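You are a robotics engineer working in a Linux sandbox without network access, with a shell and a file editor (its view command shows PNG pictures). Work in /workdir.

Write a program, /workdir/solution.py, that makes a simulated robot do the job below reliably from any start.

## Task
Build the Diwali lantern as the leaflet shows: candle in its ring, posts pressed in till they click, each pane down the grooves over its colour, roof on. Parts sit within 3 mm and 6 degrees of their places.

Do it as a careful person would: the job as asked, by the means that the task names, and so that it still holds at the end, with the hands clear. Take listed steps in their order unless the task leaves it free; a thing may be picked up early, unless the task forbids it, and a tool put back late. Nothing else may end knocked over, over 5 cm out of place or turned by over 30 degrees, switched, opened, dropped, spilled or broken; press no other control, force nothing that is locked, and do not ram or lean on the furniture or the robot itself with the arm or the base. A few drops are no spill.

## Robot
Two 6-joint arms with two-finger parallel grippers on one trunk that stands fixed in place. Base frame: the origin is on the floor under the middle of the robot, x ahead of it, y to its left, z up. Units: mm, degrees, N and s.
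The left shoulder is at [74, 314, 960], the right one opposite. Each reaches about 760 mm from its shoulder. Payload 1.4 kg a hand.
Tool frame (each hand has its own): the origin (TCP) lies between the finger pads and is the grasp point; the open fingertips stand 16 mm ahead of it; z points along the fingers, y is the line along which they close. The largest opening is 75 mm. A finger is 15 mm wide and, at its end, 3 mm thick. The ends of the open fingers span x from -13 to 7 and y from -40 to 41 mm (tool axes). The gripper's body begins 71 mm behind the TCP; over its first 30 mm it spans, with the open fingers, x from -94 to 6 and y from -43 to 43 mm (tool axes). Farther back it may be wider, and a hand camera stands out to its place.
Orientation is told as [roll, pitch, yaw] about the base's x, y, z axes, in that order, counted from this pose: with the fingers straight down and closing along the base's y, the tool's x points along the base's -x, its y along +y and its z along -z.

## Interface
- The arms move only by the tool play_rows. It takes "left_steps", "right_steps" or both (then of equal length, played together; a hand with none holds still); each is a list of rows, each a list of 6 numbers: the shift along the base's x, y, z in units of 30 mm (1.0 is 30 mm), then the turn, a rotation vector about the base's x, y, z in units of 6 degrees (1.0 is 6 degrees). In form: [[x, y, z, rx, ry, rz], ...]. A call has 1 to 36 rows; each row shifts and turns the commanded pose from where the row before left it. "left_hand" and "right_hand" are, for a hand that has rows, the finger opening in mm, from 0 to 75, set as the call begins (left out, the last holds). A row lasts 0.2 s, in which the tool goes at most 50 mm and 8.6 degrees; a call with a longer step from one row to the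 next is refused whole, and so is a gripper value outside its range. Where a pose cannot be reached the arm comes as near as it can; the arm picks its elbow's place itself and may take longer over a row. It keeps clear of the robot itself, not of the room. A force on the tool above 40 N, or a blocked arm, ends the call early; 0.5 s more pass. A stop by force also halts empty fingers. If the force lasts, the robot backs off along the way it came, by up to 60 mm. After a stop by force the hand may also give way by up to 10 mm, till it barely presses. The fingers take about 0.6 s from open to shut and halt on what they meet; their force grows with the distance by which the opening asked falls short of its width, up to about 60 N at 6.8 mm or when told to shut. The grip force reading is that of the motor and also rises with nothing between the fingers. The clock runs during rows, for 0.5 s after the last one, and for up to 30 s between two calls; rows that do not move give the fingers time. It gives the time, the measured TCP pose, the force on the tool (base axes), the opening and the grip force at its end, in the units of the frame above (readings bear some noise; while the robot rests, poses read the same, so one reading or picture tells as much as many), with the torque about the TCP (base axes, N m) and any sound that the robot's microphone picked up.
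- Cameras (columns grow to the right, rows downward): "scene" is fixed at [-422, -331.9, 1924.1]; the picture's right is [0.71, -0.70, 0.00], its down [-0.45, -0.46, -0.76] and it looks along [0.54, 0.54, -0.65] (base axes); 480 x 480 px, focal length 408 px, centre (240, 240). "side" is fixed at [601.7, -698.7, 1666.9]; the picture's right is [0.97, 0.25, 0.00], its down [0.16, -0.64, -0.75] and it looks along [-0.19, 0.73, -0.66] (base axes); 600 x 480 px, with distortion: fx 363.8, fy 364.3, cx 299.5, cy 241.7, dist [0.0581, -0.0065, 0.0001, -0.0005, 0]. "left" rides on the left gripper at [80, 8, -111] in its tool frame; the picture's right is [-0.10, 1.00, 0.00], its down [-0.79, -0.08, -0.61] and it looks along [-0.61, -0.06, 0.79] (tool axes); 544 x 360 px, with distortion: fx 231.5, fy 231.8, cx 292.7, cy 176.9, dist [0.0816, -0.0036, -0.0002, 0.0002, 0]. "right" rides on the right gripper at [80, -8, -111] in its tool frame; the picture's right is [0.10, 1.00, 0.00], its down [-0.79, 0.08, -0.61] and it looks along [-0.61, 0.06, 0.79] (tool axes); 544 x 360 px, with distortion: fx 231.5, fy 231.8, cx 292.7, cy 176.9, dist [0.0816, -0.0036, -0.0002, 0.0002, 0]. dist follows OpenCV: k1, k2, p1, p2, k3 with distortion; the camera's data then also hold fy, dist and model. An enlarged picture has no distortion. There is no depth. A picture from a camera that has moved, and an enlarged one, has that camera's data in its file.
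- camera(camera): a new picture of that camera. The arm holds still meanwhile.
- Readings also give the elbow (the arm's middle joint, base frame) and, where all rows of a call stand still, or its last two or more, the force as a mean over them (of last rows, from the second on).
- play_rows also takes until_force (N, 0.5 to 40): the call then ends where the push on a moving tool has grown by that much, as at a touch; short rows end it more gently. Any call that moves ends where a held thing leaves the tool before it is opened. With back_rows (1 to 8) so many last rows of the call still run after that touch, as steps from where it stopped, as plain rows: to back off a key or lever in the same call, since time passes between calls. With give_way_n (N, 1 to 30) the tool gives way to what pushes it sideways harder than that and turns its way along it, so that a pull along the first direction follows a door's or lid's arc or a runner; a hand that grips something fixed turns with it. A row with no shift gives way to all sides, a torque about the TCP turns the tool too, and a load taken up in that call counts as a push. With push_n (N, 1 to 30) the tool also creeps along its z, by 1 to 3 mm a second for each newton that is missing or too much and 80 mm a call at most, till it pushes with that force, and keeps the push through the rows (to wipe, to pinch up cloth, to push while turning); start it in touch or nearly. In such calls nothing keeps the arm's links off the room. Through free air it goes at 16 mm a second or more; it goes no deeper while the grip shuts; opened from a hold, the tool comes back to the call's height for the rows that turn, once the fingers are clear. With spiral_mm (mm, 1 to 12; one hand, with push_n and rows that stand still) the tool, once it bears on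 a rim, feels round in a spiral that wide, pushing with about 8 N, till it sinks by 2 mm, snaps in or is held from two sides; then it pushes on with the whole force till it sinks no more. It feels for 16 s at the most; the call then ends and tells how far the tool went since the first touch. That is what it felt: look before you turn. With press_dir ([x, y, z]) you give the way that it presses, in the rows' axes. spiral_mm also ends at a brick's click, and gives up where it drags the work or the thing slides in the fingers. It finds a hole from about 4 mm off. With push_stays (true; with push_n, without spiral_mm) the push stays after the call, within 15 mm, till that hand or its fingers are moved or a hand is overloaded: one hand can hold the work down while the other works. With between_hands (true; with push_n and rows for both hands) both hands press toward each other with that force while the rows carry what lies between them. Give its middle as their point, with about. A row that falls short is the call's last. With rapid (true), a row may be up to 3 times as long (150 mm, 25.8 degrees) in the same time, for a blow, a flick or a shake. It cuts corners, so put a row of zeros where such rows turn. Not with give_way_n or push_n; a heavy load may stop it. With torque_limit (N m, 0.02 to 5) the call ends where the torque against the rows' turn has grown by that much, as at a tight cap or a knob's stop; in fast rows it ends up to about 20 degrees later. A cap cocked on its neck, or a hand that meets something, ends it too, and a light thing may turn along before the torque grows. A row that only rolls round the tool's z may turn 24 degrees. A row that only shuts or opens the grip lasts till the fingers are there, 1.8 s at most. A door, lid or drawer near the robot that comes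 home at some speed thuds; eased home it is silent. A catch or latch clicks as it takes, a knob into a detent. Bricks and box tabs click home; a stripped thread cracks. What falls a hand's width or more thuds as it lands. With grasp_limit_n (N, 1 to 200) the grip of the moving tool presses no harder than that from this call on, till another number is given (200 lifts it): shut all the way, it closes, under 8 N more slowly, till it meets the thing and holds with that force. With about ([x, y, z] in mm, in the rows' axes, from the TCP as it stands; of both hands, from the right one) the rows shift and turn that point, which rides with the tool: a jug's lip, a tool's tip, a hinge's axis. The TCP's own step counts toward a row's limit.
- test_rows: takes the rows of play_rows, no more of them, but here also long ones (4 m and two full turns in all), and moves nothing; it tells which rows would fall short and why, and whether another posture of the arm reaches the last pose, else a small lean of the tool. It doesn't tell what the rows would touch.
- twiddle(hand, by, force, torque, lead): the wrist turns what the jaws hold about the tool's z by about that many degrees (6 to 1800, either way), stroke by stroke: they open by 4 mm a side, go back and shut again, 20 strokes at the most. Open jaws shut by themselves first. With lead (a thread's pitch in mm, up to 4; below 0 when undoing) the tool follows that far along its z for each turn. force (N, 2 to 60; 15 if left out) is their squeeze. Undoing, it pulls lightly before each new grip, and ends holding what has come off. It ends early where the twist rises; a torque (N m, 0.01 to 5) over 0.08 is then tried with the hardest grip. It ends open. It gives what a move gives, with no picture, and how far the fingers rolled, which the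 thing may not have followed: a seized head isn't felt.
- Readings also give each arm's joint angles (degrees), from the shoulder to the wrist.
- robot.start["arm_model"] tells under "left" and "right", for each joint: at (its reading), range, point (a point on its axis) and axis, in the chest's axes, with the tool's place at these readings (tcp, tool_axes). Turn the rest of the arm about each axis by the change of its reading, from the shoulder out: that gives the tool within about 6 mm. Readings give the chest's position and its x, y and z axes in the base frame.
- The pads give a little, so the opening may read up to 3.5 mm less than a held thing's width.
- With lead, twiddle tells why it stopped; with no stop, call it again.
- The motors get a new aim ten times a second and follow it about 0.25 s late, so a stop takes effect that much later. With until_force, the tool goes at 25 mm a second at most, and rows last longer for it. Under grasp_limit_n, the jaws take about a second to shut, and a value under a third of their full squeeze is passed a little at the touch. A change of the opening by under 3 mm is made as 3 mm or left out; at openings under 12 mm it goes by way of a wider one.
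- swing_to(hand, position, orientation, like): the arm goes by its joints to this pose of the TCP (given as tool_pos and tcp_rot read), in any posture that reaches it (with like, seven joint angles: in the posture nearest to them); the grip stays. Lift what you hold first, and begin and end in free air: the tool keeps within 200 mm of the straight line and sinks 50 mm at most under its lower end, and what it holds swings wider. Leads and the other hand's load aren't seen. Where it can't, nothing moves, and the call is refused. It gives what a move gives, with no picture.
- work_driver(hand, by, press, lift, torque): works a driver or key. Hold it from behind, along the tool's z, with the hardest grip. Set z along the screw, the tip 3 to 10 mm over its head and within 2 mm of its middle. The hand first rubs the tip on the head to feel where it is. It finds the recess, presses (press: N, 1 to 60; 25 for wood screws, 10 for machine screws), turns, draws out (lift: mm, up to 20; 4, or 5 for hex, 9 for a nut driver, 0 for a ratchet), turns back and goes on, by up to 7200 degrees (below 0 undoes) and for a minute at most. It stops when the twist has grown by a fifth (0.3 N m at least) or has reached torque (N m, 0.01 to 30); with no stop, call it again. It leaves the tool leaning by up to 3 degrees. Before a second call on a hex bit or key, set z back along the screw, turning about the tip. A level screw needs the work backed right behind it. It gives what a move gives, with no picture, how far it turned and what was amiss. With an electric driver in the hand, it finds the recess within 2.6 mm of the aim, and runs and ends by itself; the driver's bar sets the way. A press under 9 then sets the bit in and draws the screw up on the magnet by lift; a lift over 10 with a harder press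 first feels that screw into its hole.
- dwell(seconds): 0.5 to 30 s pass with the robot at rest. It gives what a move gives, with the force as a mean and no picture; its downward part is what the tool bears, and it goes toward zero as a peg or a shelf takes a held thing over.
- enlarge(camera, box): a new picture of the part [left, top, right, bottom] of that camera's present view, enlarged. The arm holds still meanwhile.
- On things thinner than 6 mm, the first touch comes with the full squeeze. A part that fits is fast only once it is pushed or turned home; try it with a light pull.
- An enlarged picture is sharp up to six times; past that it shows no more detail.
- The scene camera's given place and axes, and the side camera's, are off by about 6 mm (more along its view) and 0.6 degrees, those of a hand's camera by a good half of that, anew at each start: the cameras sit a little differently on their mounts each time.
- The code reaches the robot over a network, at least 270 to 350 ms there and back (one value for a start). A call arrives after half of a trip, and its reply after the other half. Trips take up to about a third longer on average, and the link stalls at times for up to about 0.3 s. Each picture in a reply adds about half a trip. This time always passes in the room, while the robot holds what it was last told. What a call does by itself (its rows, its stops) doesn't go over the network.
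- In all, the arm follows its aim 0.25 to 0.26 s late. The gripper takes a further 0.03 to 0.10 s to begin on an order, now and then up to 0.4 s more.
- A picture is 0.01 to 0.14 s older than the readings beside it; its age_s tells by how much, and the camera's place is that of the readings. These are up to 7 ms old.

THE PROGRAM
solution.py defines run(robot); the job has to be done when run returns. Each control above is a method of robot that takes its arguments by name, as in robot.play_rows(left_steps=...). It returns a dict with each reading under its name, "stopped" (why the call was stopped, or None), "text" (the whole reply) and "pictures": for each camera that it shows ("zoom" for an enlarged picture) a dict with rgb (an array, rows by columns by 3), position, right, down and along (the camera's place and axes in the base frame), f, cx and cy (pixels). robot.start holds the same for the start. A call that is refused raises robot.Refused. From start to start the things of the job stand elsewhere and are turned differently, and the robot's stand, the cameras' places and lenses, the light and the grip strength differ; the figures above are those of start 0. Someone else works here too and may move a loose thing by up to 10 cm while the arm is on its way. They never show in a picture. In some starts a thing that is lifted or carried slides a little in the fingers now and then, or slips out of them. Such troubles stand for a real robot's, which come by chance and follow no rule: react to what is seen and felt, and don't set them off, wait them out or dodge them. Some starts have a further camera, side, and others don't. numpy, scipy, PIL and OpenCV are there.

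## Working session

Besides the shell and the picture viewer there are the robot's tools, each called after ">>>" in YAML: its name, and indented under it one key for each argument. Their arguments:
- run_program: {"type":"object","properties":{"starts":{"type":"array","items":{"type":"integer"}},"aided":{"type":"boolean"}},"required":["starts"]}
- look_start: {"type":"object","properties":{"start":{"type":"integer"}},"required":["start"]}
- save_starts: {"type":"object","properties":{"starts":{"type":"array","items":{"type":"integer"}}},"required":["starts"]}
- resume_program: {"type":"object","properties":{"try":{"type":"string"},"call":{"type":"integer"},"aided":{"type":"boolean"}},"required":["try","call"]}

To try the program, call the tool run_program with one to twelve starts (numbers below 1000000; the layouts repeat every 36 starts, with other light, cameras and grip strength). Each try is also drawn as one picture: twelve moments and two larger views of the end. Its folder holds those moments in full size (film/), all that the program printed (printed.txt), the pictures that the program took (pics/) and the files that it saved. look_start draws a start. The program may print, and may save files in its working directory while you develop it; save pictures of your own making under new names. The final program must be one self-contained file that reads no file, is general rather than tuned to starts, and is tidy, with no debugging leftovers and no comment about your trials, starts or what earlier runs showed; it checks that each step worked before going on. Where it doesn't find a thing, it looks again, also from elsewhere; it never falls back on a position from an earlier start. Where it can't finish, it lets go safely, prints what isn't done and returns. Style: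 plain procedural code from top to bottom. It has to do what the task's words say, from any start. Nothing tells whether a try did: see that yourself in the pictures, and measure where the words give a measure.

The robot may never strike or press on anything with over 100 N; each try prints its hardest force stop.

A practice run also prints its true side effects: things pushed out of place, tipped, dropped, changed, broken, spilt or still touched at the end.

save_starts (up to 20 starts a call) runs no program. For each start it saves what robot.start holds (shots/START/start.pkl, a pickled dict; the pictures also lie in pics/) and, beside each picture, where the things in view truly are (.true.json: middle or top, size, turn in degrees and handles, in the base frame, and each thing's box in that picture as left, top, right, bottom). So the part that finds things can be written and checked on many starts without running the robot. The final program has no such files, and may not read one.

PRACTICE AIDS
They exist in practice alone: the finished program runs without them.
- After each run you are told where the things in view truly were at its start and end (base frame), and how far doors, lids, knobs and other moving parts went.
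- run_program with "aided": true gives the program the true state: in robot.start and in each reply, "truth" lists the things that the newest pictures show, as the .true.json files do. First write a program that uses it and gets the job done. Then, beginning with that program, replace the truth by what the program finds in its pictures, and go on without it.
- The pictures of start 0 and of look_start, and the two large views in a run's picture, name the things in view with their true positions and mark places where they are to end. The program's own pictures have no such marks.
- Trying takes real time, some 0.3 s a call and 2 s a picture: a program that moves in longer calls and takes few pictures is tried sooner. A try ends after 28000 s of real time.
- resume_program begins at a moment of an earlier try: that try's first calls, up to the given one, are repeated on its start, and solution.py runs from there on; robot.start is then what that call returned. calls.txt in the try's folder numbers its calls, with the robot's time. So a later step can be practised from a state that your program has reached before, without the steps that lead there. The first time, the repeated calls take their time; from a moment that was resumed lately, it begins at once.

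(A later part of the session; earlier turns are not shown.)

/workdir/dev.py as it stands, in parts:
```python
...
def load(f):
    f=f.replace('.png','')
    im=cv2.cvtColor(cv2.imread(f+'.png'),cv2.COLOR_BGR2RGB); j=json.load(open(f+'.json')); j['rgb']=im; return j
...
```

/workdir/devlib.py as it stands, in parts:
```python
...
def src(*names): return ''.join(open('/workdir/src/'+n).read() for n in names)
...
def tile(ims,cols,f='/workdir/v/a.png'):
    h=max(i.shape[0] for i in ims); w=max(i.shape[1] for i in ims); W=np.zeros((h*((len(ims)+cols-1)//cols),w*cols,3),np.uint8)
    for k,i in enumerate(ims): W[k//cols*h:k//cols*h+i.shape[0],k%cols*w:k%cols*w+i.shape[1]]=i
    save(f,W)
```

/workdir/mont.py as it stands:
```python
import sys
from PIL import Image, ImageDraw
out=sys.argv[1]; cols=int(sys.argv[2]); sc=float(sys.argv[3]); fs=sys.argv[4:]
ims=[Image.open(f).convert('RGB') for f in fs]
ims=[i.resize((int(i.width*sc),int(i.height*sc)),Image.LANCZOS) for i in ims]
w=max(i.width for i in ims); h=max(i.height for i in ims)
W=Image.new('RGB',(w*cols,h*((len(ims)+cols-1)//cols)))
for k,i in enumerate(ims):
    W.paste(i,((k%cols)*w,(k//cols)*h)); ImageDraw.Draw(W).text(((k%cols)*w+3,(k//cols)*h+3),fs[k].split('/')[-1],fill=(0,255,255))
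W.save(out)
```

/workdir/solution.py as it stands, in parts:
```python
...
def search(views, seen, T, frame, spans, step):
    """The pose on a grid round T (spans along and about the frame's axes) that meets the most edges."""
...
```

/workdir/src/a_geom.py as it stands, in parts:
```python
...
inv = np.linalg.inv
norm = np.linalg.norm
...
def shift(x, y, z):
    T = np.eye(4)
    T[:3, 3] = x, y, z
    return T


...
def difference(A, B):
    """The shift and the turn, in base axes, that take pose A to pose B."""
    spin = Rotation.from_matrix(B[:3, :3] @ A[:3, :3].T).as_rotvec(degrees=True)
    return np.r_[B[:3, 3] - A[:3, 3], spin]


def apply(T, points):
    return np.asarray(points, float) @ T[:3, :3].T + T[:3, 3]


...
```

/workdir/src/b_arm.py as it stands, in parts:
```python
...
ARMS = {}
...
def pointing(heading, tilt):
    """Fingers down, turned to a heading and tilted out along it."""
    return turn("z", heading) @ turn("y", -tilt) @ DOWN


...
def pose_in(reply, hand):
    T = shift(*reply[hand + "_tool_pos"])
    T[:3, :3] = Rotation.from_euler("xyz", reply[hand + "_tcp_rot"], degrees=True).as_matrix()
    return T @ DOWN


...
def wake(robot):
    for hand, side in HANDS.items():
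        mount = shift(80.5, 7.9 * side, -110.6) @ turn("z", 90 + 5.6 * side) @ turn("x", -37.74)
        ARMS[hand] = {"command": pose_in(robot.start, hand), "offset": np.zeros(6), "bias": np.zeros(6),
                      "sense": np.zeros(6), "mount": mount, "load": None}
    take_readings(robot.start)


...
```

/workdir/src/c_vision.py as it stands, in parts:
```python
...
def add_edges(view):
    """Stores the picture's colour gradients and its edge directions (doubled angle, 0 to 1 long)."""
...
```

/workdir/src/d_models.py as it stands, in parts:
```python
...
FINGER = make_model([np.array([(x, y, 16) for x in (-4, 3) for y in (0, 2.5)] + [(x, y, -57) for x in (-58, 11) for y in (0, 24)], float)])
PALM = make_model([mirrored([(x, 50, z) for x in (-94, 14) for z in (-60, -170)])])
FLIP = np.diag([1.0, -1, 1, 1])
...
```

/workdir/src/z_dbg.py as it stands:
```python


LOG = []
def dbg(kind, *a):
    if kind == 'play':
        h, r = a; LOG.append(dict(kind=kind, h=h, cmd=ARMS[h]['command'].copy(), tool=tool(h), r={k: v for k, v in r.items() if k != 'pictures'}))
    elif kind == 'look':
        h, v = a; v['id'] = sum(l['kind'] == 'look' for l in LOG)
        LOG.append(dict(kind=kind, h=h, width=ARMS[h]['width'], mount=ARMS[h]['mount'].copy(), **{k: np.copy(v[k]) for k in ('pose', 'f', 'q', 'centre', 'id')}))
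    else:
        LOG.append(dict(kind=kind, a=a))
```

>>> run_program:
  starts: [0,3,7,15,25,27,29,11]
  aided: true

```text
start 0: the program ran to its end; ended at 74 s after 50 calls; force stops 0; side effects: none; picture: runs/011_start0/film.png
truly, at the start (base frame, mm): lantern base middle [423.0, 85.0, 764.0], turned -102.0 degrees; battery candle middle [369.0, 431.0, 784.0], turned 135.0 degrees; pink lantern pane middle [346.0, -86.0, 807.0], turned -90.0 degrees; yellow lantern pane middle [446.0, -86.0, 807.0], turned -90.0 degrees; green lantern pane middle [496.0, -86.0, 807.0], turned -90.0 degrees; pink lantern pane middle [546.0, -86.0, 807.0], turned -90.0 degrees; yellow lantern pane middle [596.0, -86.0, 807.0], turned -90.0 degrees; green lantern pane middle [396.0, -86.0, 807.0], turned -90.0 degrees; lantern roof middle [478.0, -256.0, 790.0], turned -103.0 degrees; lantern post middle [401.0, 249.0, 818.0], turned -90.0 degrees; lantern post middle [471.0, 249.0, 818.0], turned -90.0 degrees; lantern post middle [541.0, 249.0, 818.0], turned -90.0 degrees; lantern post middle [401.0, 309.0, 818.0], turned -90.0 degrees; lantern post middle [471.0, 309.0, 818.0], turned -90.0 degrees; lantern post middle [541.0, 309.0, 818.0], turned -90.0 degrees; teacloth middle [495.0, 583.0, 768.0], its own corners [[462.0, 568.0, 745.0], [531.0, 512.0, 746.0], [575.0, 652.0, 746.0], [405.0, 635.0, 746.0]], 29% lying open
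truly, at the end (base frame, mm): lantern base middle [423.0, 85.0, 764.0], turned -102.0 degrees; battery candle middle [369.0, 431.0, 784.0], turned 135.0 degrees; pink lantern pane middle [346.0, -86.0, 807.0], turned -90.0 degrees; yellow lantern pane middle [446.0, -86.0, 807.0], turned -90.0 degrees; green lantern pane middle [496.0, -86.0, 807.0], turned -90.0 degrees; pink lantern pane middle [546.0, -86.0, 807.0], turned -90.0 degrees; yellow lantern pane middle [596.0, -86.0, 807.0], turned -90.0 degrees; green lantern pane middle [396.0, -86.0, 807.0], turned -90.0 degrees; lantern roof middle [478.0, -256.0, 790.0], turned -103.0 degrees; lantern post middle [401.0, 249.0, 818.0], turned -90.0 degrees; lantern post middle [471.0, 249.0, 818.0], turned -90.0 degrees; lantern post middle [541.0, 249.0, 818.0], turned -90.0 degrees; lantern post middle [401.0, 309.0, 818.0], turned -90.0 degrees; lantern post middle [471.0, 309.0, 818.0], turned -90.0 degrees; lantern post middle [541.0, 309.0, 818.0], turned -90.0 degrees; teacloth middle [495.0, 583.0, 768.0], its own corners [[462.0, 568.0, 745.0], [531.0, 512.0, 746.0], [575.0, 652.0, 746.0], [405.0, 635.0, 746.0]], 29% lying open

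start 3: the program ran to its end; ended at 73 s after 50 calls; force stops 0; side effects: none; picture: runs/011_start3/film.png
truly, at the start (base frame, mm): lantern base middle [320.0, 122.0, 764.0], turned -1.0 degrees; battery candle middle [285.0, 410.0, 784.0], turned 160.0 degrees; pink lantern pane middle [243.0, -88.0, 807.0], turned -90.0 degrees; yellow lantern pane middle [343.0, -88.0, 807.0], turned -90.0 degrees; green lantern pane middle [393.0, -88.0, 807.0], turned -90.0 degrees; pink lantern pane middle [443.0, -88.0, 807.0], turned -90.0 degrees; yellow lantern pane middle [493.0, -88.0, 807.0], turned -90.0 degrees; green lantern pane middle [293.0, -88.0, 807.0], turned -90.0 degrees; lantern roof middle [378.0, -296.0, 790.0], turned -104.0 degrees; lantern post middle [297.0, 247.0, 818.0], turned -90.0 degrees; lantern post middle [367.0, 247.0, 818.0], turned -90.0 degrees; lantern post middle [437.0, 247.0, 818.0], turned -90.0 degrees; lantern post middle [297.0, 307.0, 818.0], turned -90.0 degrees; lantern post middle [367.0, 307.0, 818.0], turned -90.0 degrees; lantern post middle [437.0, 307.0, 818.0], turned -90.0 degrees; cream parts board middle [367.0, 77.0, 759.0], turned -90.0 degrees
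truly, at the end (base frame, mm): lantern base middle [320.0, 122.0, 764.0], turned -1.0 degrees; battery candle middle [285.0, 410.0, 784.0], turned 160.0 degrees; pink lantern pane middle [243.0, -88.0, 807.0], turned -90.0 degrees; yellow lantern pane middle [343.0, -88.0, 807.0], turned -90.0 degrees; green lantern pane middle [393.0, -88.0, 807.0], turned -90.0 degrees; pink lantern pane middle [443.0, -88.0, 807.0], turned -90.0 degrees; yellow lantern pane middle [493.0, -88.0, 807.0], turned -90.0 degrees; green lantern pane middle [293.0, -88.0, 807.0], turned -90.0 degrees; lantern roof middle [378.0, -296.0, 790.0], turned -104.0 degrees; lantern post middle [297.0, 247.0, 818.0], turned -90.0 degrees; lantern post middle [367.0, 247.0, 818.0], turned -90.0 degrees; lantern post middle [437.0, 247.0, 818.0], turned -90.0 degrees; lantern post middle [297.0, 307.0, 818.0], turned -90.0 degrees; lantern post middle [367.0, 307.0, 818.0], turned -90.0 degrees; lantern post middle [437.0, 307.0, 818.0], turned -90.0 degrees; teacloth middle [395.0, 583.0, 768.0], its own corners [[362.0, 568.0, 745.0], [431.0, 512.0, 746.0], [475.0, 652.0, 746.0], [305.0, 635.0, 746.0]], 29% lying open

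start 7: the program ran to its end; ended at 75 s after 50 calls; force stops 0; side effects: none; picture: runs/011_start7/film.png
truly, at the start (base frame, mm): lantern base middle [417.0, -43.0, 764.0], turned 124.0 degrees; battery candle middle [473.0, 226.0, 784.0], turned 66.0 degrees; pink lantern pane middle [396.0, -236.0, 807.0], turned -90.0 degrees; yellow lantern pane middle [496.0, -236.0, 807.0], turned -90.0 degrees; green lantern pane middle [546.0, -236.0, 807.0], turned -90.0 degrees; pink lantern pane middle [596.0, -236.0, 807.0], turned -90.0 degrees; yellow lantern pane middle [646.0, -236.0, 807.0], turned -90.0 degrees; green lantern pane middle [446.0, -236.0, 807.0], turned -90.0 degrees; lantern roof middle [508.0, -393.0, 790.0], turned 142.0 degrees; lantern post middle [451.0, 99.0, 818.0], turned -90.0 degrees; lantern post middle [521.0, 99.0, 818.0], turned -90.0 degrees; lantern post middle [591.0, 99.0, 818.0], turned -90.0 degrees; lantern post middle [451.0, 159.0, 818.0], turned -90.0 degrees; lantern post middle [521.0, 159.0, 818.0], turned -90.0 degrees; lantern post middle [591.0, 159.0, 818.0], turned -90.0 degrees; teacloth middle [545.0, 433.0, 768.0], its own corners [[512.0, 418.0, 745.0], [581.0, 362.0, 746.0], [625.0, 502.0, 746.0], [455.0, 485.0, 746.0]], 29% lying open
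truly, at the end (base frame, mm): lantern base middle [417.0, -43.0, 764.0], turned 124.0 degrees; battery candle middle [473.0, 226.0, 784.0], turned 66.0 degrees; pink lantern pane middle [396.0, -236.0, 807.0], turned -90.0 degrees; yellow lantern pane middle [496.0, -236.0, 807.0], turned -90.0 degrees; green lantern pane middle [546.0, -236.0, 807.0], turned -90.0 degrees; pink lantern pane middle [596.0, -236.0, 807.0], turned -90.0 degrees; yellow lantern pane middle [646.0, -236.0, 807.0], turned -90.0 degrees; green lantern pane middle [446.0, -236.0, 807.0], turned -90.0 degrees; lantern roof middle [508.0, -393.0, 790.0], turned 142.0 degrees; lantern post middle [451.0, 99.0, 818.0], turned -90.0 degrees; lantern post middle [521.0, 99.0, 818.0], turned -90.0 degrees; lantern post middle [591.0, 99.0, 818.0], turned -90.0 degrees; lantern post middle [451.0, 159.0, 818.0], turned -90.0 degrees; lantern post middle [521.0, 159.0, 818.0], turned -90.0 degrees; lantern post middle [591.0, 159.0, 818.0], turned -90.0 degrees; teacloth middle [545.0, 433.0, 768.0], its own corners [[512.0, 418.0, 745.0], [581.0, 362.0, 746.0], [625.0, 502.0, 746.0], [455.0, 485.0, 746.0]], 29% lying open

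start 15: the program ran to its end; ended at 76 s after 50 calls; force stops 0; side effects: none; picture: runs/011_start15/film.png
truly, at the start (base frame, mm): lantern base middle [488.0, -95.0, 764.0], turned 131.0 degrees; battery candle middle [489.0, 218.0, 784.0], turned 178.0 degrees; pink lantern pane middle [396.0, -286.0, 807.0], turned -90.0 degrees; yellow lantern pane middle [496.0, -286.0, 807.0], turned -90.0 degrees; green lantern pane middle [546.0, -286.0, 807.0], turned -90.0 degrees; pink lantern pane middle [596.0, -286.0, 807.0], turned -90.0 degrees; yellow lantern pane middle [646.0, -286.0, 807.0], turned -90.0 degrees; green lantern pane middle [446.0, -286.0, 807.0], turned -90.0 degrees; lantern roof middle [485.0, -492.0, 790.0], turned 73.0 degrees; lantern post middle [451.0, 49.0, 818.0], turned -90.0 degrees; lantern post middle [521.0, 49.0, 818.0], turned -90.0 degrees; lantern post middle [591.0, 49.0, 818.0], turned -90.0 degrees; lantern post middle [451.0, 109.0, 818.0], turned -90.0 degrees; lantern post middle [521.0, 109.0, 818.0], turned -90.0 degrees; lantern post middle [591.0, 109.0, 818.0], turned -90.0 degrees; teacloth middle [545.0, 383.0, 768.0], its own corners [[512.0, 368.0, 745.0], [581.0, 312.0, 746.0], [625.0, 452.0, 746.0], [455.0, 435.0, 746.0]], 29% lying open
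truly, at the end (base frame, mm): lantern base middle [488.0, -95.0, 764.0], turned 131.0 degrees; battery candle middle [422.0, 231.0, 784.0], turned 180.0 degrees; pink lantern pane middle [396.0, -286.0, 807.0], turned -90.0 degrees; yellow lantern pane middle [496.0, -286.0, 807.0], turned -90.0 degrees; green lantern pane middle [546.0, -286.0, 807.0], turned -90.0 degrees; pink lantern pane middle [596.0, -286.0, 807.0], turned -90.0 degrees; yellow lantern pane middle [646.0, -286.0, 807.0], turned -90.0 degrees; green lantern pane middle [446.0, -286.0, 807.0], turned -90.0 degrees; lantern roof middle [485.0, -492.0, 790.0], turned 73.0 degrees; lantern post middle [451.0, 49.0, 818.0], turned -90.0 degrees; lantern post middle [521.0, 49.0, 818.0], turned -90.0 degrees; lantern post middle [591.0, 49.0, 818.0], turned -90.0 degrees; lantern post middle [451.0, 109.0, 818.0], turned -90.0 degrees; lantern post middle [521.0, 109.0, 818.0], turned -90.0 degrees; lantern post middle [591.0, 109.0, 818.0], turned -90.0 degrees; teacloth middle [545.0, 383.0, 768.0], its own corners [[512.0, 368.0, 745.0], [581.0, 312.0, 746.0], [625.0, 452.0, 746.0], [455.0, 435.0, 746.0]], 29% lying open

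start 25: the program ran to its end; ended at 74 s after 50 calls; force stops 0; side effects: none; picture: runs/011_start25/film.png
truly, at the start (base frame, mm): lantern base middle [526.0, 128.0, 764.0], turned 165.0 degrees; battery candle middle [426.0, 408.0, 784.0], turned 4.0 degrees; pink lantern pane middle [396.0, -86.0, 807.0], turned -90.0 degrees; yellow lantern pane middle [496.0, -86.0, 807.0], turned -90.0 degrees; green lantern pane middle [546.0, -86.0, 807.0], turned -90.0 degrees; pink lantern pane middle [596.0, -86.0, 807.0], turned -90.0 degrees; yellow lantern pane middle [646.0, -86.0, 807.0], turned -90.0 degrees; green lantern pane middle [446.0, -86.0, 807.0], turned -90.0 degrees; lantern roof middle [469.0, -260.0, 790.0], turned -153.0 degrees; lantern post middle [451.0, 249.0, 818.0], turned -90.0 degrees; lantern post middle [521.0, 249.0, 818.0], turned -90.0 degrees; lantern post middle [591.0, 249.0, 818.0], turned -90.0 degrees; lantern post middle [451.0, 309.0, 818.0], turned -90.0 degrees; lantern post middle [521.0, 309.0, 818.0], turned -90.0 degrees; lantern post middle [591.0, 309.0, 818.0], turned -90.0 degrees; teacloth middle [545.0, 583.0, 768.0], its own corners [[512.0, 568.0, 745.0], [581.0, 512.0, 746.0], [625.0, 652.0, 746.0], [455.0, 635.0, 746.0]], 29% lying open
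truly, at the end (base frame, mm): lantern base middle [526.0, 128.0, 764.0], turned 165.0 degrees; battery candle middle [426.0, 408.0, 784.0], turned 4.0 degrees; pink lantern pane middle [396.0, -86.0, 807.0], turned -90.0 degrees; yellow lantern pane middle [496.0, -86.0, 807.0], turned -90.0 degrees; green lantern pane middle [546.0, -86.0, 807.0], turned -90.0 degrees; pink lantern pane middle [596.0, -86.0, 807.0], turned -90.0 degrees; yellow lantern pane middle [646.0, -86.0, 807.0], turned -90.0 degrees; green lantern pane middle [446.0, -86.0, 807.0], turned -90.0 degrees; lantern roof middle [469.0, -260.0, 790.0], turned -153.0 degrees; lantern post middle [451.0, 249.0, 818.0], turned -90.0 degrees; lantern post middle [521.0, 249.0, 818.0], turned -90.0 degrees; lantern post middle [591.0, 249.0, 818.0], turned -90.0 degrees; lantern post middle [451.0, 309.0, 818.0], turned -90.0 degrees; lantern post middle [521.0, 309.0, 818.0], turned -90.0 degrees; lantern post middle [591.0, 309.0, 818.0], turned -90.0 degrees; teacloth middle [545.0, 583.0, 768.0], its own corners [[512.0, 568.0, 745.0], [581.0, 512.0, 746.0], [625.0, 652.0, 746.0], [455.0, 635.0, 746.0]], 29% lying open

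start 27: the program ran to its end; ended at 68 s after 50 calls; force stops 0; side effects: none; picture: runs/011_start27/film.png
truly, at the start (base frame, mm): lantern base middle [309.0, -75.0, 764.0], turned 17.0 degrees; battery candle middle [271.0, 189.0, 784.0], turned -1.0 degrees; pink lantern pane middle [248.0, -286.0, 807.0], turned -90.0 degrees; yellow lantern pane middle [346.0, -286.0, 807.0], turned -90.0 degrees; green lantern pane middle [396.0, -286.0, 807.0], turned -90.0 degrees; pink lantern pane middle [446.0, -286.0, 807.0], turned -90.0 degrees; yellow lantern pane middle [496.0, -286.0, 807.0], turned -90.0 degrees; green lantern pane middle [296.0, -286.0, 807.0], turned -90.0 degrees; lantern roof middle [251.0, -474.0, 789.0], turned 54.0 degrees; lantern post middle [301.0, 49.0, 818.0], turned -90.0 degrees; lantern post middle [371.0, 49.0, 818.0], turned -90.0 degrees; lantern post middle [441.0, 49.0, 818.0], turned -90.0 degrees; lantern post middle [301.0, 109.0, 818.0], turned -90.0 degrees; lantern post middle [371.0, 109.0, 818.0], turned -90.0 degrees; lantern post middle [441.0, 109.0, 818.0], turned -90.0 degrees; teacloth middle [395.0, 383.0, 768.0], its own corners [[362.0, 368.0, 745.0], [431.0, 312.0, 746.0], [475.0, 452.0, 746.0], [305.0, 435.0, 746.0]], 29% lying open
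truly, at the end (base frame, mm): lantern base middle [309.0, -75.0, 764.0], turned 17.0 degrees; battery candle middle [271.0, 189.0, 784.0], turned -1.0 degrees; pink lantern pane middle [248.0, -286.0, 807.0], turned -90.0 degrees; yellow lantern pane middle [346.0, -286.0, 807.0], turned -90.0 degrees; green lantern pane middle [396.0, -286.0, 807.0], turned -90.0 degrees; pink lantern pane middle [446.0, -286.0, 807.0], turned -90.0 degrees; yellow lantern pane middle [496.0, -286.0, 807.0], turned -90.0 degrees; green lantern pane middle [296.0, -286.0, 807.0], turned -90.0 degrees; lantern roof middle [251.0, -474.0, 789.0], turned 54.0 degrees; lantern post middle [301.0, 49.0, 818.0], turned -90.0 degrees; lantern post middle [371.0, 49.0, 818.0], turned -90.0 degrees; lantern post middle [441.0, 49.0, 818.0], turned -90.0 degrees; lantern post middle [301.0, 109.0, 818.0], turned -90.0 degrees; lantern post middle [371.0, 109.0, 818.0], turned -90.0 degrees; lantern post middle [441.0, 109.0, 818.0], turned -90.0 degrees; teacloth middle [395.0, 383.0, 768.0], its own corners [[362.0, 368.0, 745.0], [431.0, 312.0, 746.0], [475.0, 452.0, 746.0], [305.0, 435.0, 746.0]], 29% lying open

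start 29: the program ran to its end; ended at 71 s after 50 calls; force stops 0; side effects: none; picture: runs/011_start29/film.png
truly, at the start (base frame, mm): lantern base middle [284.0, 68.0, 764.0], turned -56.0 degrees; battery candle middle [267.0, 341.0, 784.0], turned 176.0 degrees; pink lantern pane middle [246.0, -136.0, 807.0], turned -90.0 degrees; yellow lantern pane middle [346.0, -136.0, 807.0], turned -90.0 degrees; green lantern pane middle [396.0, -136.0, 807.0], turned -90.0 degrees; pink lantern pane middle [446.0, -136.0, 807.0], turned -90.0 degrees; yellow lantern pane middle [496.0, -136.0, 807.0], turned -90.0 degrees; green lantern pane middle [296.0, -136.0, 807.0], turned -90.0 degrees; lantern roof middle [309.0, -330.0, 790.0], turned -138.0 degrees; lantern post middle [301.0, 199.0, 818.0], turned -90.0 degrees; lantern post middle [371.0, 199.0, 818.0], turned -90.0 degrees; lantern post middle [441.0, 199.0, 818.0], turned -90.0 degrees; lantern post middle [301.0, 259.0, 818.0], turned -90.0 degrees; lantern post middle [371.0, 259.0, 818.0], turned -90.0 degrees; lantern post middle [441.0, 259.0, 818.0], turned -90.0 degrees; teacloth middle [395.0, 533.0, 768.0], its own corners [[362.0, 518.0, 745.0], [431.0, 462.0, 746.0], [475.0, 602.0, 746.0], [305.0, 585.0, 746.0]], 29% lying open
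truly, at the end (base frame, mm): lantern base middle [284.0, 68.0, 764.0], turned -56.0 degrees; battery candle middle [267.0, 341.0, 784.0], turned 176.0 degrees; pink lantern pane middle [246.0, -136.0, 807.0], turned -90.0 degrees; yellow lantern pane middle [346.0, -136.0, 807.0], turned -90.0 degrees; green lantern pane middle [396.0, -136.0, 807.0], turned -90.0 degrees; pink lantern pane middle [446.0, -136.0, 807.0], turned -90.0 degrees; yellow lantern pane middle [496.0, -136.0, 807.0], turned -90.0 degrees; green lantern pane middle [296.0, -136.0, 807.0], turned -90.0 degrees; lantern roof middle [309.0, -330.0, 790.0], turned -138.0 degrees; lantern post middle [301.0, 199.0, 818.0], turned -90.0 degrees; lantern post middle [371.0, 199.0, 818.0], turned -90.0 degrees; lantern post middle [441.0, 199.0, 818.0], turned -90.0 degrees; lantern post middle [301.0, 259.0, 818.0], turned -90.0 degrees; lantern post middle [371.0, 259.0, 818.0], turned -90.0 degrees; lantern post middle [441.0, 259.0, 818.0], turned -90.0 degrees; teacloth middle [395.0, 533.0, 768.0], its own corners [[362.0, 518.0, 745.0], [431.0, 462.0, 746.0], [475.0, 602.0, 746.0], [305.0, 585.0, 746.0]], 29% lying open

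start 11: the program ran to its end; ended at 73 s after 50 calls; force stops 0; side effects: none; picture: runs/011_start11/film.png
truly, at the start (base frame, mm): lantern base middle [511.0, -8.0, 764.0], turned 88.0 degrees; battery candle middle [362.0, 360.0, 784.0], turned -112.0 degrees; pink lantern pane middle [344.0, -149.0, 807.0], turned -90.0 degrees; yellow lantern pane middle [444.0, -149.0, 807.0], turned -90.0 degrees; green lantern pane middle [494.0, -148.0, 807.0], turned -90.0 degrees; pink lantern pane middle [544.0, -148.0, 807.0], turned -90.0 degrees; yellow lantern pane middle [594.0, -148.0, 807.0], turned -90.0 degrees; green lantern pane middle [394.0, -149.0, 807.0], turned -90.0 degrees; lantern roof middle [495.0, -282.0, 790.0], turned 16.0 degrees; lantern post middle [397.0, 186.0, 818.0], turned -90.0 degrees; lantern post middle [467.0, 186.0, 818.0], turned -90.0 degrees; lantern post middle [537.0, 187.0, 818.0], turned -90.0 degrees; lantern post middle [397.0, 246.0, 818.0], turned -90.0 degrees; lantern post middle [467.0, 246.0, 818.0], turned -90.0 degrees; lantern post middle [537.0, 247.0, 818.0], turned -90.0 degrees; teacloth middle [495.0, 533.0, 768.0], its own corners [[462.0, 518.0, 745.0], [531.0, 462.0, 746.0], [575.0, 602.0, 746.0], [405.0, 585.0, 746.0]], 29% lying open
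truly, at the end (base frame, mm): lantern base middle [511.0, -8.0, 764.0], turned 88.0 degrees; battery candle middle [362.0, 360.0, 784.0], turned -112.0 degrees; pink lantern pane middle [344.0, -149.0, 807.0], turned -90.0 degrees; yellow lantern pane middle [444.0, -149.0, 807.0], turned -90.0 degrees; green lantern pane middle [494.0, -148.0, 807.0], turned -90.0 degrees; pink lantern pane middle [544.0, -148.0, 807.0], turned -90.0 degrees; yellow lantern pane middle [594.0, -148.0, 807.0], turned -90.0 degrees; green lantern pane middle [394.0, -149.0, 807.0], turned -90.0 degrees; lantern roof middle [495.0, -282.0, 790.0], turned 16.0 degrees; lantern post middle [397.0, 186.0, 818.0], turned -90.0 degrees; lantern post middle [467.0, 186.0, 818.0], turned -90.0 degrees; lantern post middle [537.0, 187.0, 818.0], turned -90.0 degrees; lantern post middle [397.0, 246.0, 818.0], turned -90.0 degrees; lantern post middle [467.0, 246.0, 818.0], turned -90.0 degrees; lantern post middle [537.0, 247.0, 818.0], turned -90.0 degrees; teacloth middle [495.0, 533.0, 768.0], its own corners [[462.0, 518.0, 745.0], [531.0, 462.0, 746.0], [575.0, 602.0, 746.0], [405.0, 585.0, 746.0]], 29% lying open
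```

```bash
cd /workdir && cat >> devlib.py <<'E'
def load_run(d):
    L=pickle.load(open(d+'/log.pkl','rb')); fs=sorted(glob.glob(d+'/pics/*_zoom.png'),key=lambda f:int(os.path.basename(f).split('_')[0])); V=[]; tag=None; truth=None
    for l in L:
        if l['kind']=='tag': tag=l['a'][0]
        if l['kind']=='truth': truth=l['a'][0]
        if l['kind']=='look': V.append(dict(l,tag=tag,file=fs[len(V)],f=float(l['f'])))
    return L,V,truth
def ready(v):
    if 'rgb' not in v:
        v['rgb']=cv2.cvtColor(cv2.imread(v['file']),cv2.COLOR_BGR2RGB); half=shift(0,v['width']/2,0)
        v['hand']=[(m,inv(v['mount'])@T) for m,T in [(FINGER,half),(FINGER,FLIP@half),(PALM,np.eye(4))]]; add_edges(v)
    return v
def things(t,n): return sorted([x for x in t if n in x['name']],key=lambda t:t['centre'])
E
cat > t17.py <<'E'
exec(open('devlib.py').read()); exec(src('a_geom.py','b_arm.py','c_vision.py','d_models.py'))
ims=[]
for s in (0,7,25,27):
    L,V,t=load_run(f'runs/011_start{s}')
    ims+=[cv2.resize(ready(v)['rgb'],None,fx=.6,fy=.6,interpolation=cv2.INTER_AREA) for v in V if v['tag'] in('candle','post','posttop','roof','pane','finger')or v['id'] in(0,)]
tile(ims,5)
E
python3 t17.py
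```

```text
(no output)
```

View /workdir/v/a.png

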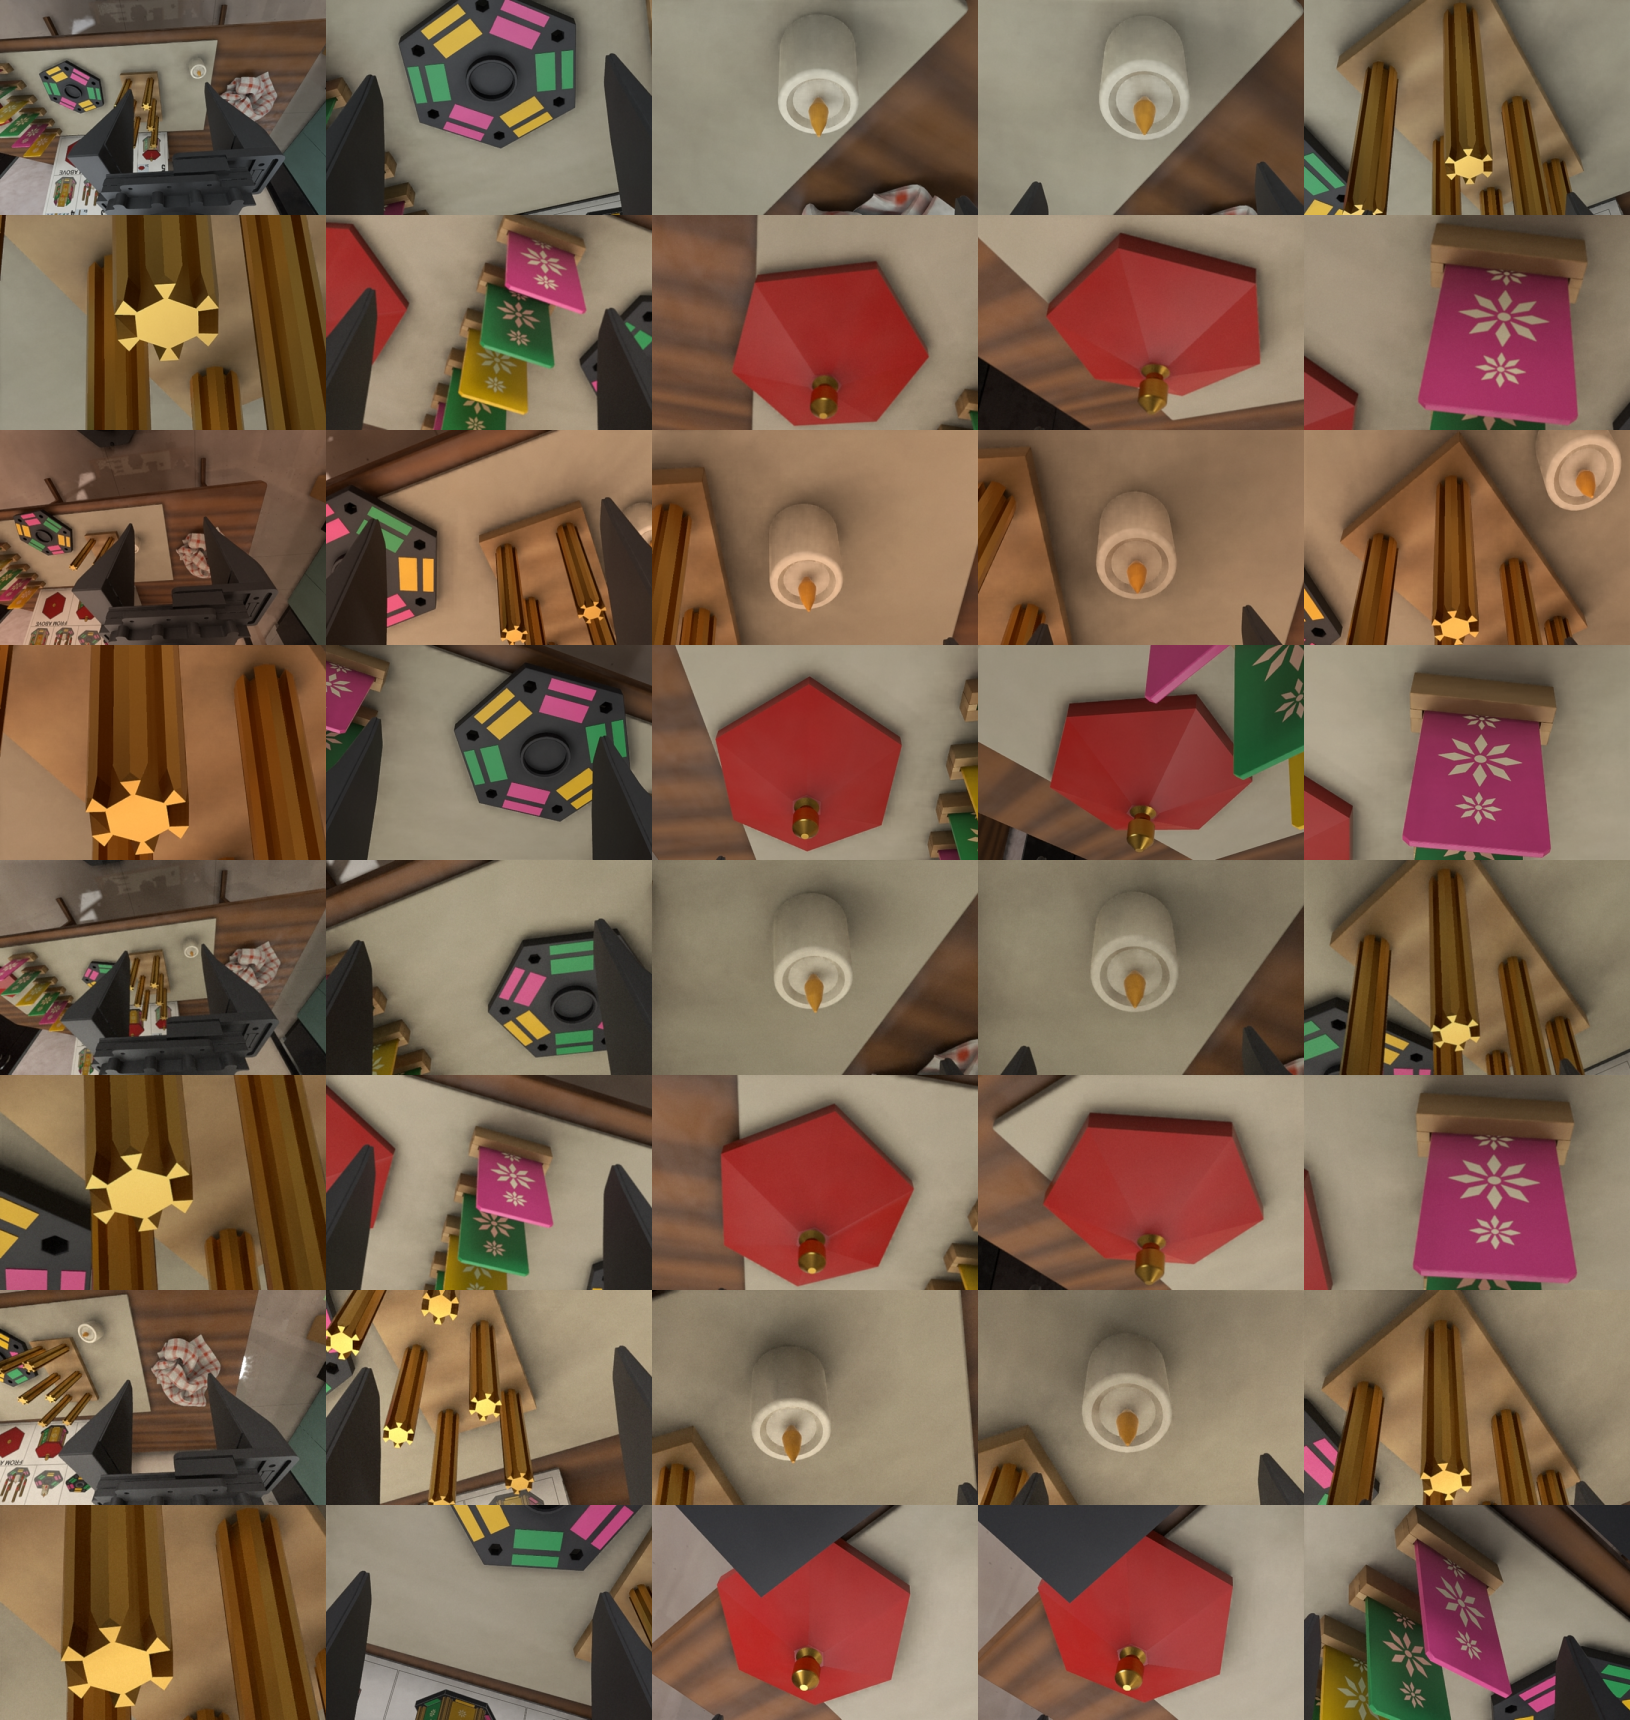

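```bash
cd /workdir && cat > t18.py <<'E'
exec(open('devlib.py').read()); exec(src('a_geom.py','b_arm.py','c_vision.py','d_models.py'))
np.set_printoptions(precision=1,suppress=True,linewidth=200)
for d in sorted(glob.glob(sys.argv[1])):
    L,V,t=load_run(d)
    for i,l in enumerate(L):
        if l['kind']=='play':
            x=[s for s in l['r']['text'].split('\n') if not s.startswith(('left_','right_','chest','time_s','left joints','right joints'))]
            e=difference(l['cmd'],pose_in(l['r'],l['h']))
            if x or norm(e[:3])>15: print(d,i,l['h'],l['cmd'][:3,3],apply(l['cmd'],[80,0,-111]),e,x)
E
python3 t18.py 'runs/011*' | cut -c1-420; python3 mont.py v/a.png 3 1 shots/27/pics/000_scene.png shots/27/pics/000_side.png shots/29/pics/000_scene.png shots/29/pics/000_side.png shots/3/pics/000_scene.png 2>/dev/null || ls shots/27/pics shots/29/pics shots/3/pics
```

```text
runs/011_start15 12 left [ 333.2 -111.4  943.1] [ 203.9 -103.8  987.1] [ 2.4 12.9  9.   1.1 -0.   1.2] []
runs/011_start27 69 right [ 233.7 -348.2  916.8] [ 216.8 -220.   961.4] [-39.7 -65.8  24.   12.5   6.1  36. ] ["right hand out of reach, approached as far as the arm can: row 2 (row 2: the arm would meet the robot's body; short by 11.0 mm and 5.0 degrees)"]
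runs/011_start27 72 right [ 246.5 -284.9  894.8] [ 134.3 -286.1  973.1] [-38.3 -67.1  26.2   5.3  12.2  35.5] []
runs/011_start27 75 right [ 262.  -402.2  999.2] [ 182.1 -401.1 1110.3] [-82.7   1.7 -41.6  19.8   3.9  60.8] ['right hand out of reach, approached as far as the arm can: row 5 (row 5: joint 4 at its end (1 is at the shoulder); short by 8.0 mm and 3.0 degrees)']
runs/011_start29 27 left [210.4 314.5 919.2] [108.7 263.4 995.1] [-1.  -0.5 17.8 -0.2  0.3 -0.3] ["left hand out of reach, approached as far as the arm can: row 21 (row 21: the arm would meet the robot's body; short by 15.0 mm and 0.0 degrees)"]
runs/011_start29 30 left [264.7 340.7 849.9] [177.7 298.1 946.5] [-0.   1.3 19.2  0.3 -0.3  0.1] []
runs/011_start29 34 left [299.5 257.8 908.3] [202.9 315.3 986.3] [-1.2  0.2 19.3  0.3 -0.2  0.4] []
runs/011_start29 66 right [ 228.7 -321.4  943.6] [ 115.8 -308.2 1019.7] [ 0.8 13.6  1.9  0.1  0.9  1.1] ["right hand out of reach, approached as far as the arm can: row 11 (row 11: the arm would meet the robot's body; short by 12.0 mm and 1.0 degrees)"]
runs/011_start29 69 right [ 222.  -237.6  916.9] [ 133.7 -143.   961.4] [  7.  -67.8  28.4   7.7  13.4  40.6] ["right hand out of reach, approached as far as the arm can: row 1 (row 1: the arm would meet the robot's body; short by 20.0 mm and 4.0 degrees)"]
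runs/011_start29 72 right [ 244.8 -136.8  894.4] [ 132.1 -135.8  971.9] [ 10.4 -67.7  32.    6.5  14.2  40.4] []
runs/011_start29 75 right [ 262.  -402.6  999.2] [ 182.1 -402.2 1110.3] [ -2.2 143.  -30.6  22.8   8.7  70. ] ['right hand out of reach, approached as far as the arm can: row 6 (row 6: joint 4 at its end (1 is at the shoulder); short by 4.0 mm and 2.0 degrees)']
```

```bash
cd /workdir && cat > p2.py <<'E'
def run(robot):
    import re
    wake(robot); h='right'; T0=ARMS[h]['command']; first=True
    for th,psi in ((0,0),(15,0),(30,0),(15,45),(15,-45)):
      for z in (785,816,850,900,990):
        o=[]
        for y in (-560,-480,-400,-350,-300,-250,-200,-100,0,100):
            T=shift(366,y,z)@pointing(psi,th)
            rows=[(difference(T0,T)/[30,30,30,6,6,6]).tolist()]+[[-6/30,0,0,0,0,0]]*35
            t=robot.test_rows(right_steps=rows)['text']
            if first: print(t); first=False
            m=re.search(r"row (\d+): ([^;]*);",t)
            o.append('%4d%s'%(366-6*(int(m.group(1))-1),'b' if 'body' in m.group(2) else 'j') if m else '    -')
        print(th,psi,z,' '.join(o))
E
cat src/a_geom.py src/b_arm.py p2.py src/z_dbg.py > solution.py
```

```text
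(no output)
```

>>> run_program:
  starts: [27]

```text
start 27: the program ran to its end; ended at 74 s after 250 calls; force stops 0; side effects: none; picture: runs/012_start27/film.png
truly, at the start (base frame, mm): lantern base middle [309.0, -75.0, 764.0], turned 17.0 degrees; battery candle middle [271.0, 189.0, 784.0], turned -1.0 degrees; pink lantern pane middle [248.0, -286.0, 807.0], turned -90.0 degrees; yellow lantern pane middle [346.0, -286.0, 807.0], turned -90.0 degrees; green lantern pane middle [396.0, -286.0, 807.0], turned -90.0 degrees; pink lantern pane middle [446.0, -286.0, 807.0], turned -90.0 degrees; yellow lantern pane middle [496.0, -286.0, 807.0], turned -90.0 degrees; green lantern pane middle [296.0, -286.0, 807.0], turned -90.0 degrees; lantern roof middle [251.0, -474.0, 789.0], turned 54.0 degrees; lantern post middle [301.0, 49.0, 818.0], turned -90.0 degrees; lantern post middle [371.0, 49.0, 818.0], turned -90.0 degrees; lantern post middle [441.0, 49.0, 818.0], turned -90.0 degrees; lantern post middle [301.0, 109.0, 818.0], turned -90.0 degrees; lantern post middle [371.0, 109.0, 818.0], turned -90.0 degrees; lantern post middle [441.0, 109.0, 818.0], turned -90.0 degrees; teacloth middle [395.0, 383.0, 768.0], its own corners [[362.0, 368.0, 745.0], [431.0, 312.0, 746.0], [475.0, 452.0, 746.0], [305.0, 435.0, 746.0]], 29% lying open
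truly, at the end (base frame, mm): lantern base middle [309.0, -75.0, 764.0], turned 17.0 degrees; battery candle middle [271.0, 189.0, 784.0], turned -1.0 degrees; pink lantern pane middle [248.0, -286.0, 807.0], turned -90.0 degrees; yellow lantern pane middle [346.0, -286.0, 807.0], turned -90.0 degrees; green lantern pane middle [396.0, -286.0, 807.0], turned -90.0 degrees; pink lantern pane middle [446.0, -286.0, 807.0], turned -90.0 degrees; yellow lantern pane middle [496.0, -286.0, 807.0], turned -90.0 degrees; green lantern pane middle [296.0, -286.0, 807.0], turned -90.0 degrees; lantern roof middle [251.0, -474.0, 789.0], turned 54.0 degrees; lantern post middle [301.0, 49.0, 818.0], turned -90.0 degrees; lantern post middle [371.0, 49.0, 818.0], turned -90.0 degrees; lantern post middle [441.0, 49.0, 818.0], turned -90.0 degrees; lantern post middle [301.0, 109.0, 818.0], turned -90.0 degrees; lantern post middle [371.0, 109.0, 818.0], turned -90.0 degrees; lantern post middle [441.0, 109.0, 818.0], turned -90.0 degrees; teacloth middle [395.0, 383.0, 768.0], its own corners [[362.0, 368.0, 745.0], [431.0, 312.0, 746.0], [475.0, 452.0, 746.0], [305.0, 435.0, 746.0]], 29% lying open
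every row is in reach
0 0 785     -  162b  168b  180b  192b  180b  168b  168b  162b  168b
0 0 816     -  168b  168b  180b  222b  210b  168b  168b  162b  366j
0 0 850     -     -  168b  186b  222b  210b  168b  168b  168b  366j
0 0 900     -     -     -  162b  204b  186b     -     -     -  366j
0 0 990  366j     -     -     -     -     -     -     -  366j  366j
15 0 785     -  180b  198b  228b  228b  228b  216b  186b  186b  186b
15 0 816     -  174b  174b  198b  234b  216b  174b  174b  174b  174b
15 0 850     -     -  168b  216b  252b  240b  168b  168b  168b  168b
15 0 900     -     -     -  192b  240b  228b     -     -     -     -
15 0 990     -     -     -     -     -     -     -     -     -  366j
30 0 785     -  198b  306b  306b  306b  306b  306b  306b  306b  306b
30 0 816     -  192b  228b  246b  246b  246b  240b  192b  192b  192b
30 0 850     -     -  168b  222b  258b  246b  168b  168b  168b  168b
30 0 900     -     -     -  240b  276b  264b     -     -     -     -
30 0 990     -     -     -     -  156b     -     -     -     -     -
15 45 785     -  198b  216b  216b  216b  216b  216b  216b  216b  216b
15 45 816     -  186b  210b  210b  210b  210b  210b  210b  210b  210b
15 45 850     -     -  192b  192b  192b  192b  210b  192b  192b  198b
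15 45 900     -     -     -  180b  174b  180b  204b     -     -     -
15 45 990     -     -     -     -     -     -     -     -     -  366j
15 -45 785     -  174b  216b  216b  216b  216b  216b  216b  216b  216b
15 -45 816     -     -  210b  210b  210b  210b  210b  210b  210b  210b
15 -45 850     -     -  222b  216b  192b  192b  192b  192b  192b  198b
15 -45 900     -     -  210b  204b  174b  180b     -     -     -  366j
15 -45 990     -     -     -     -     -     -     -     -  366j  366j
```

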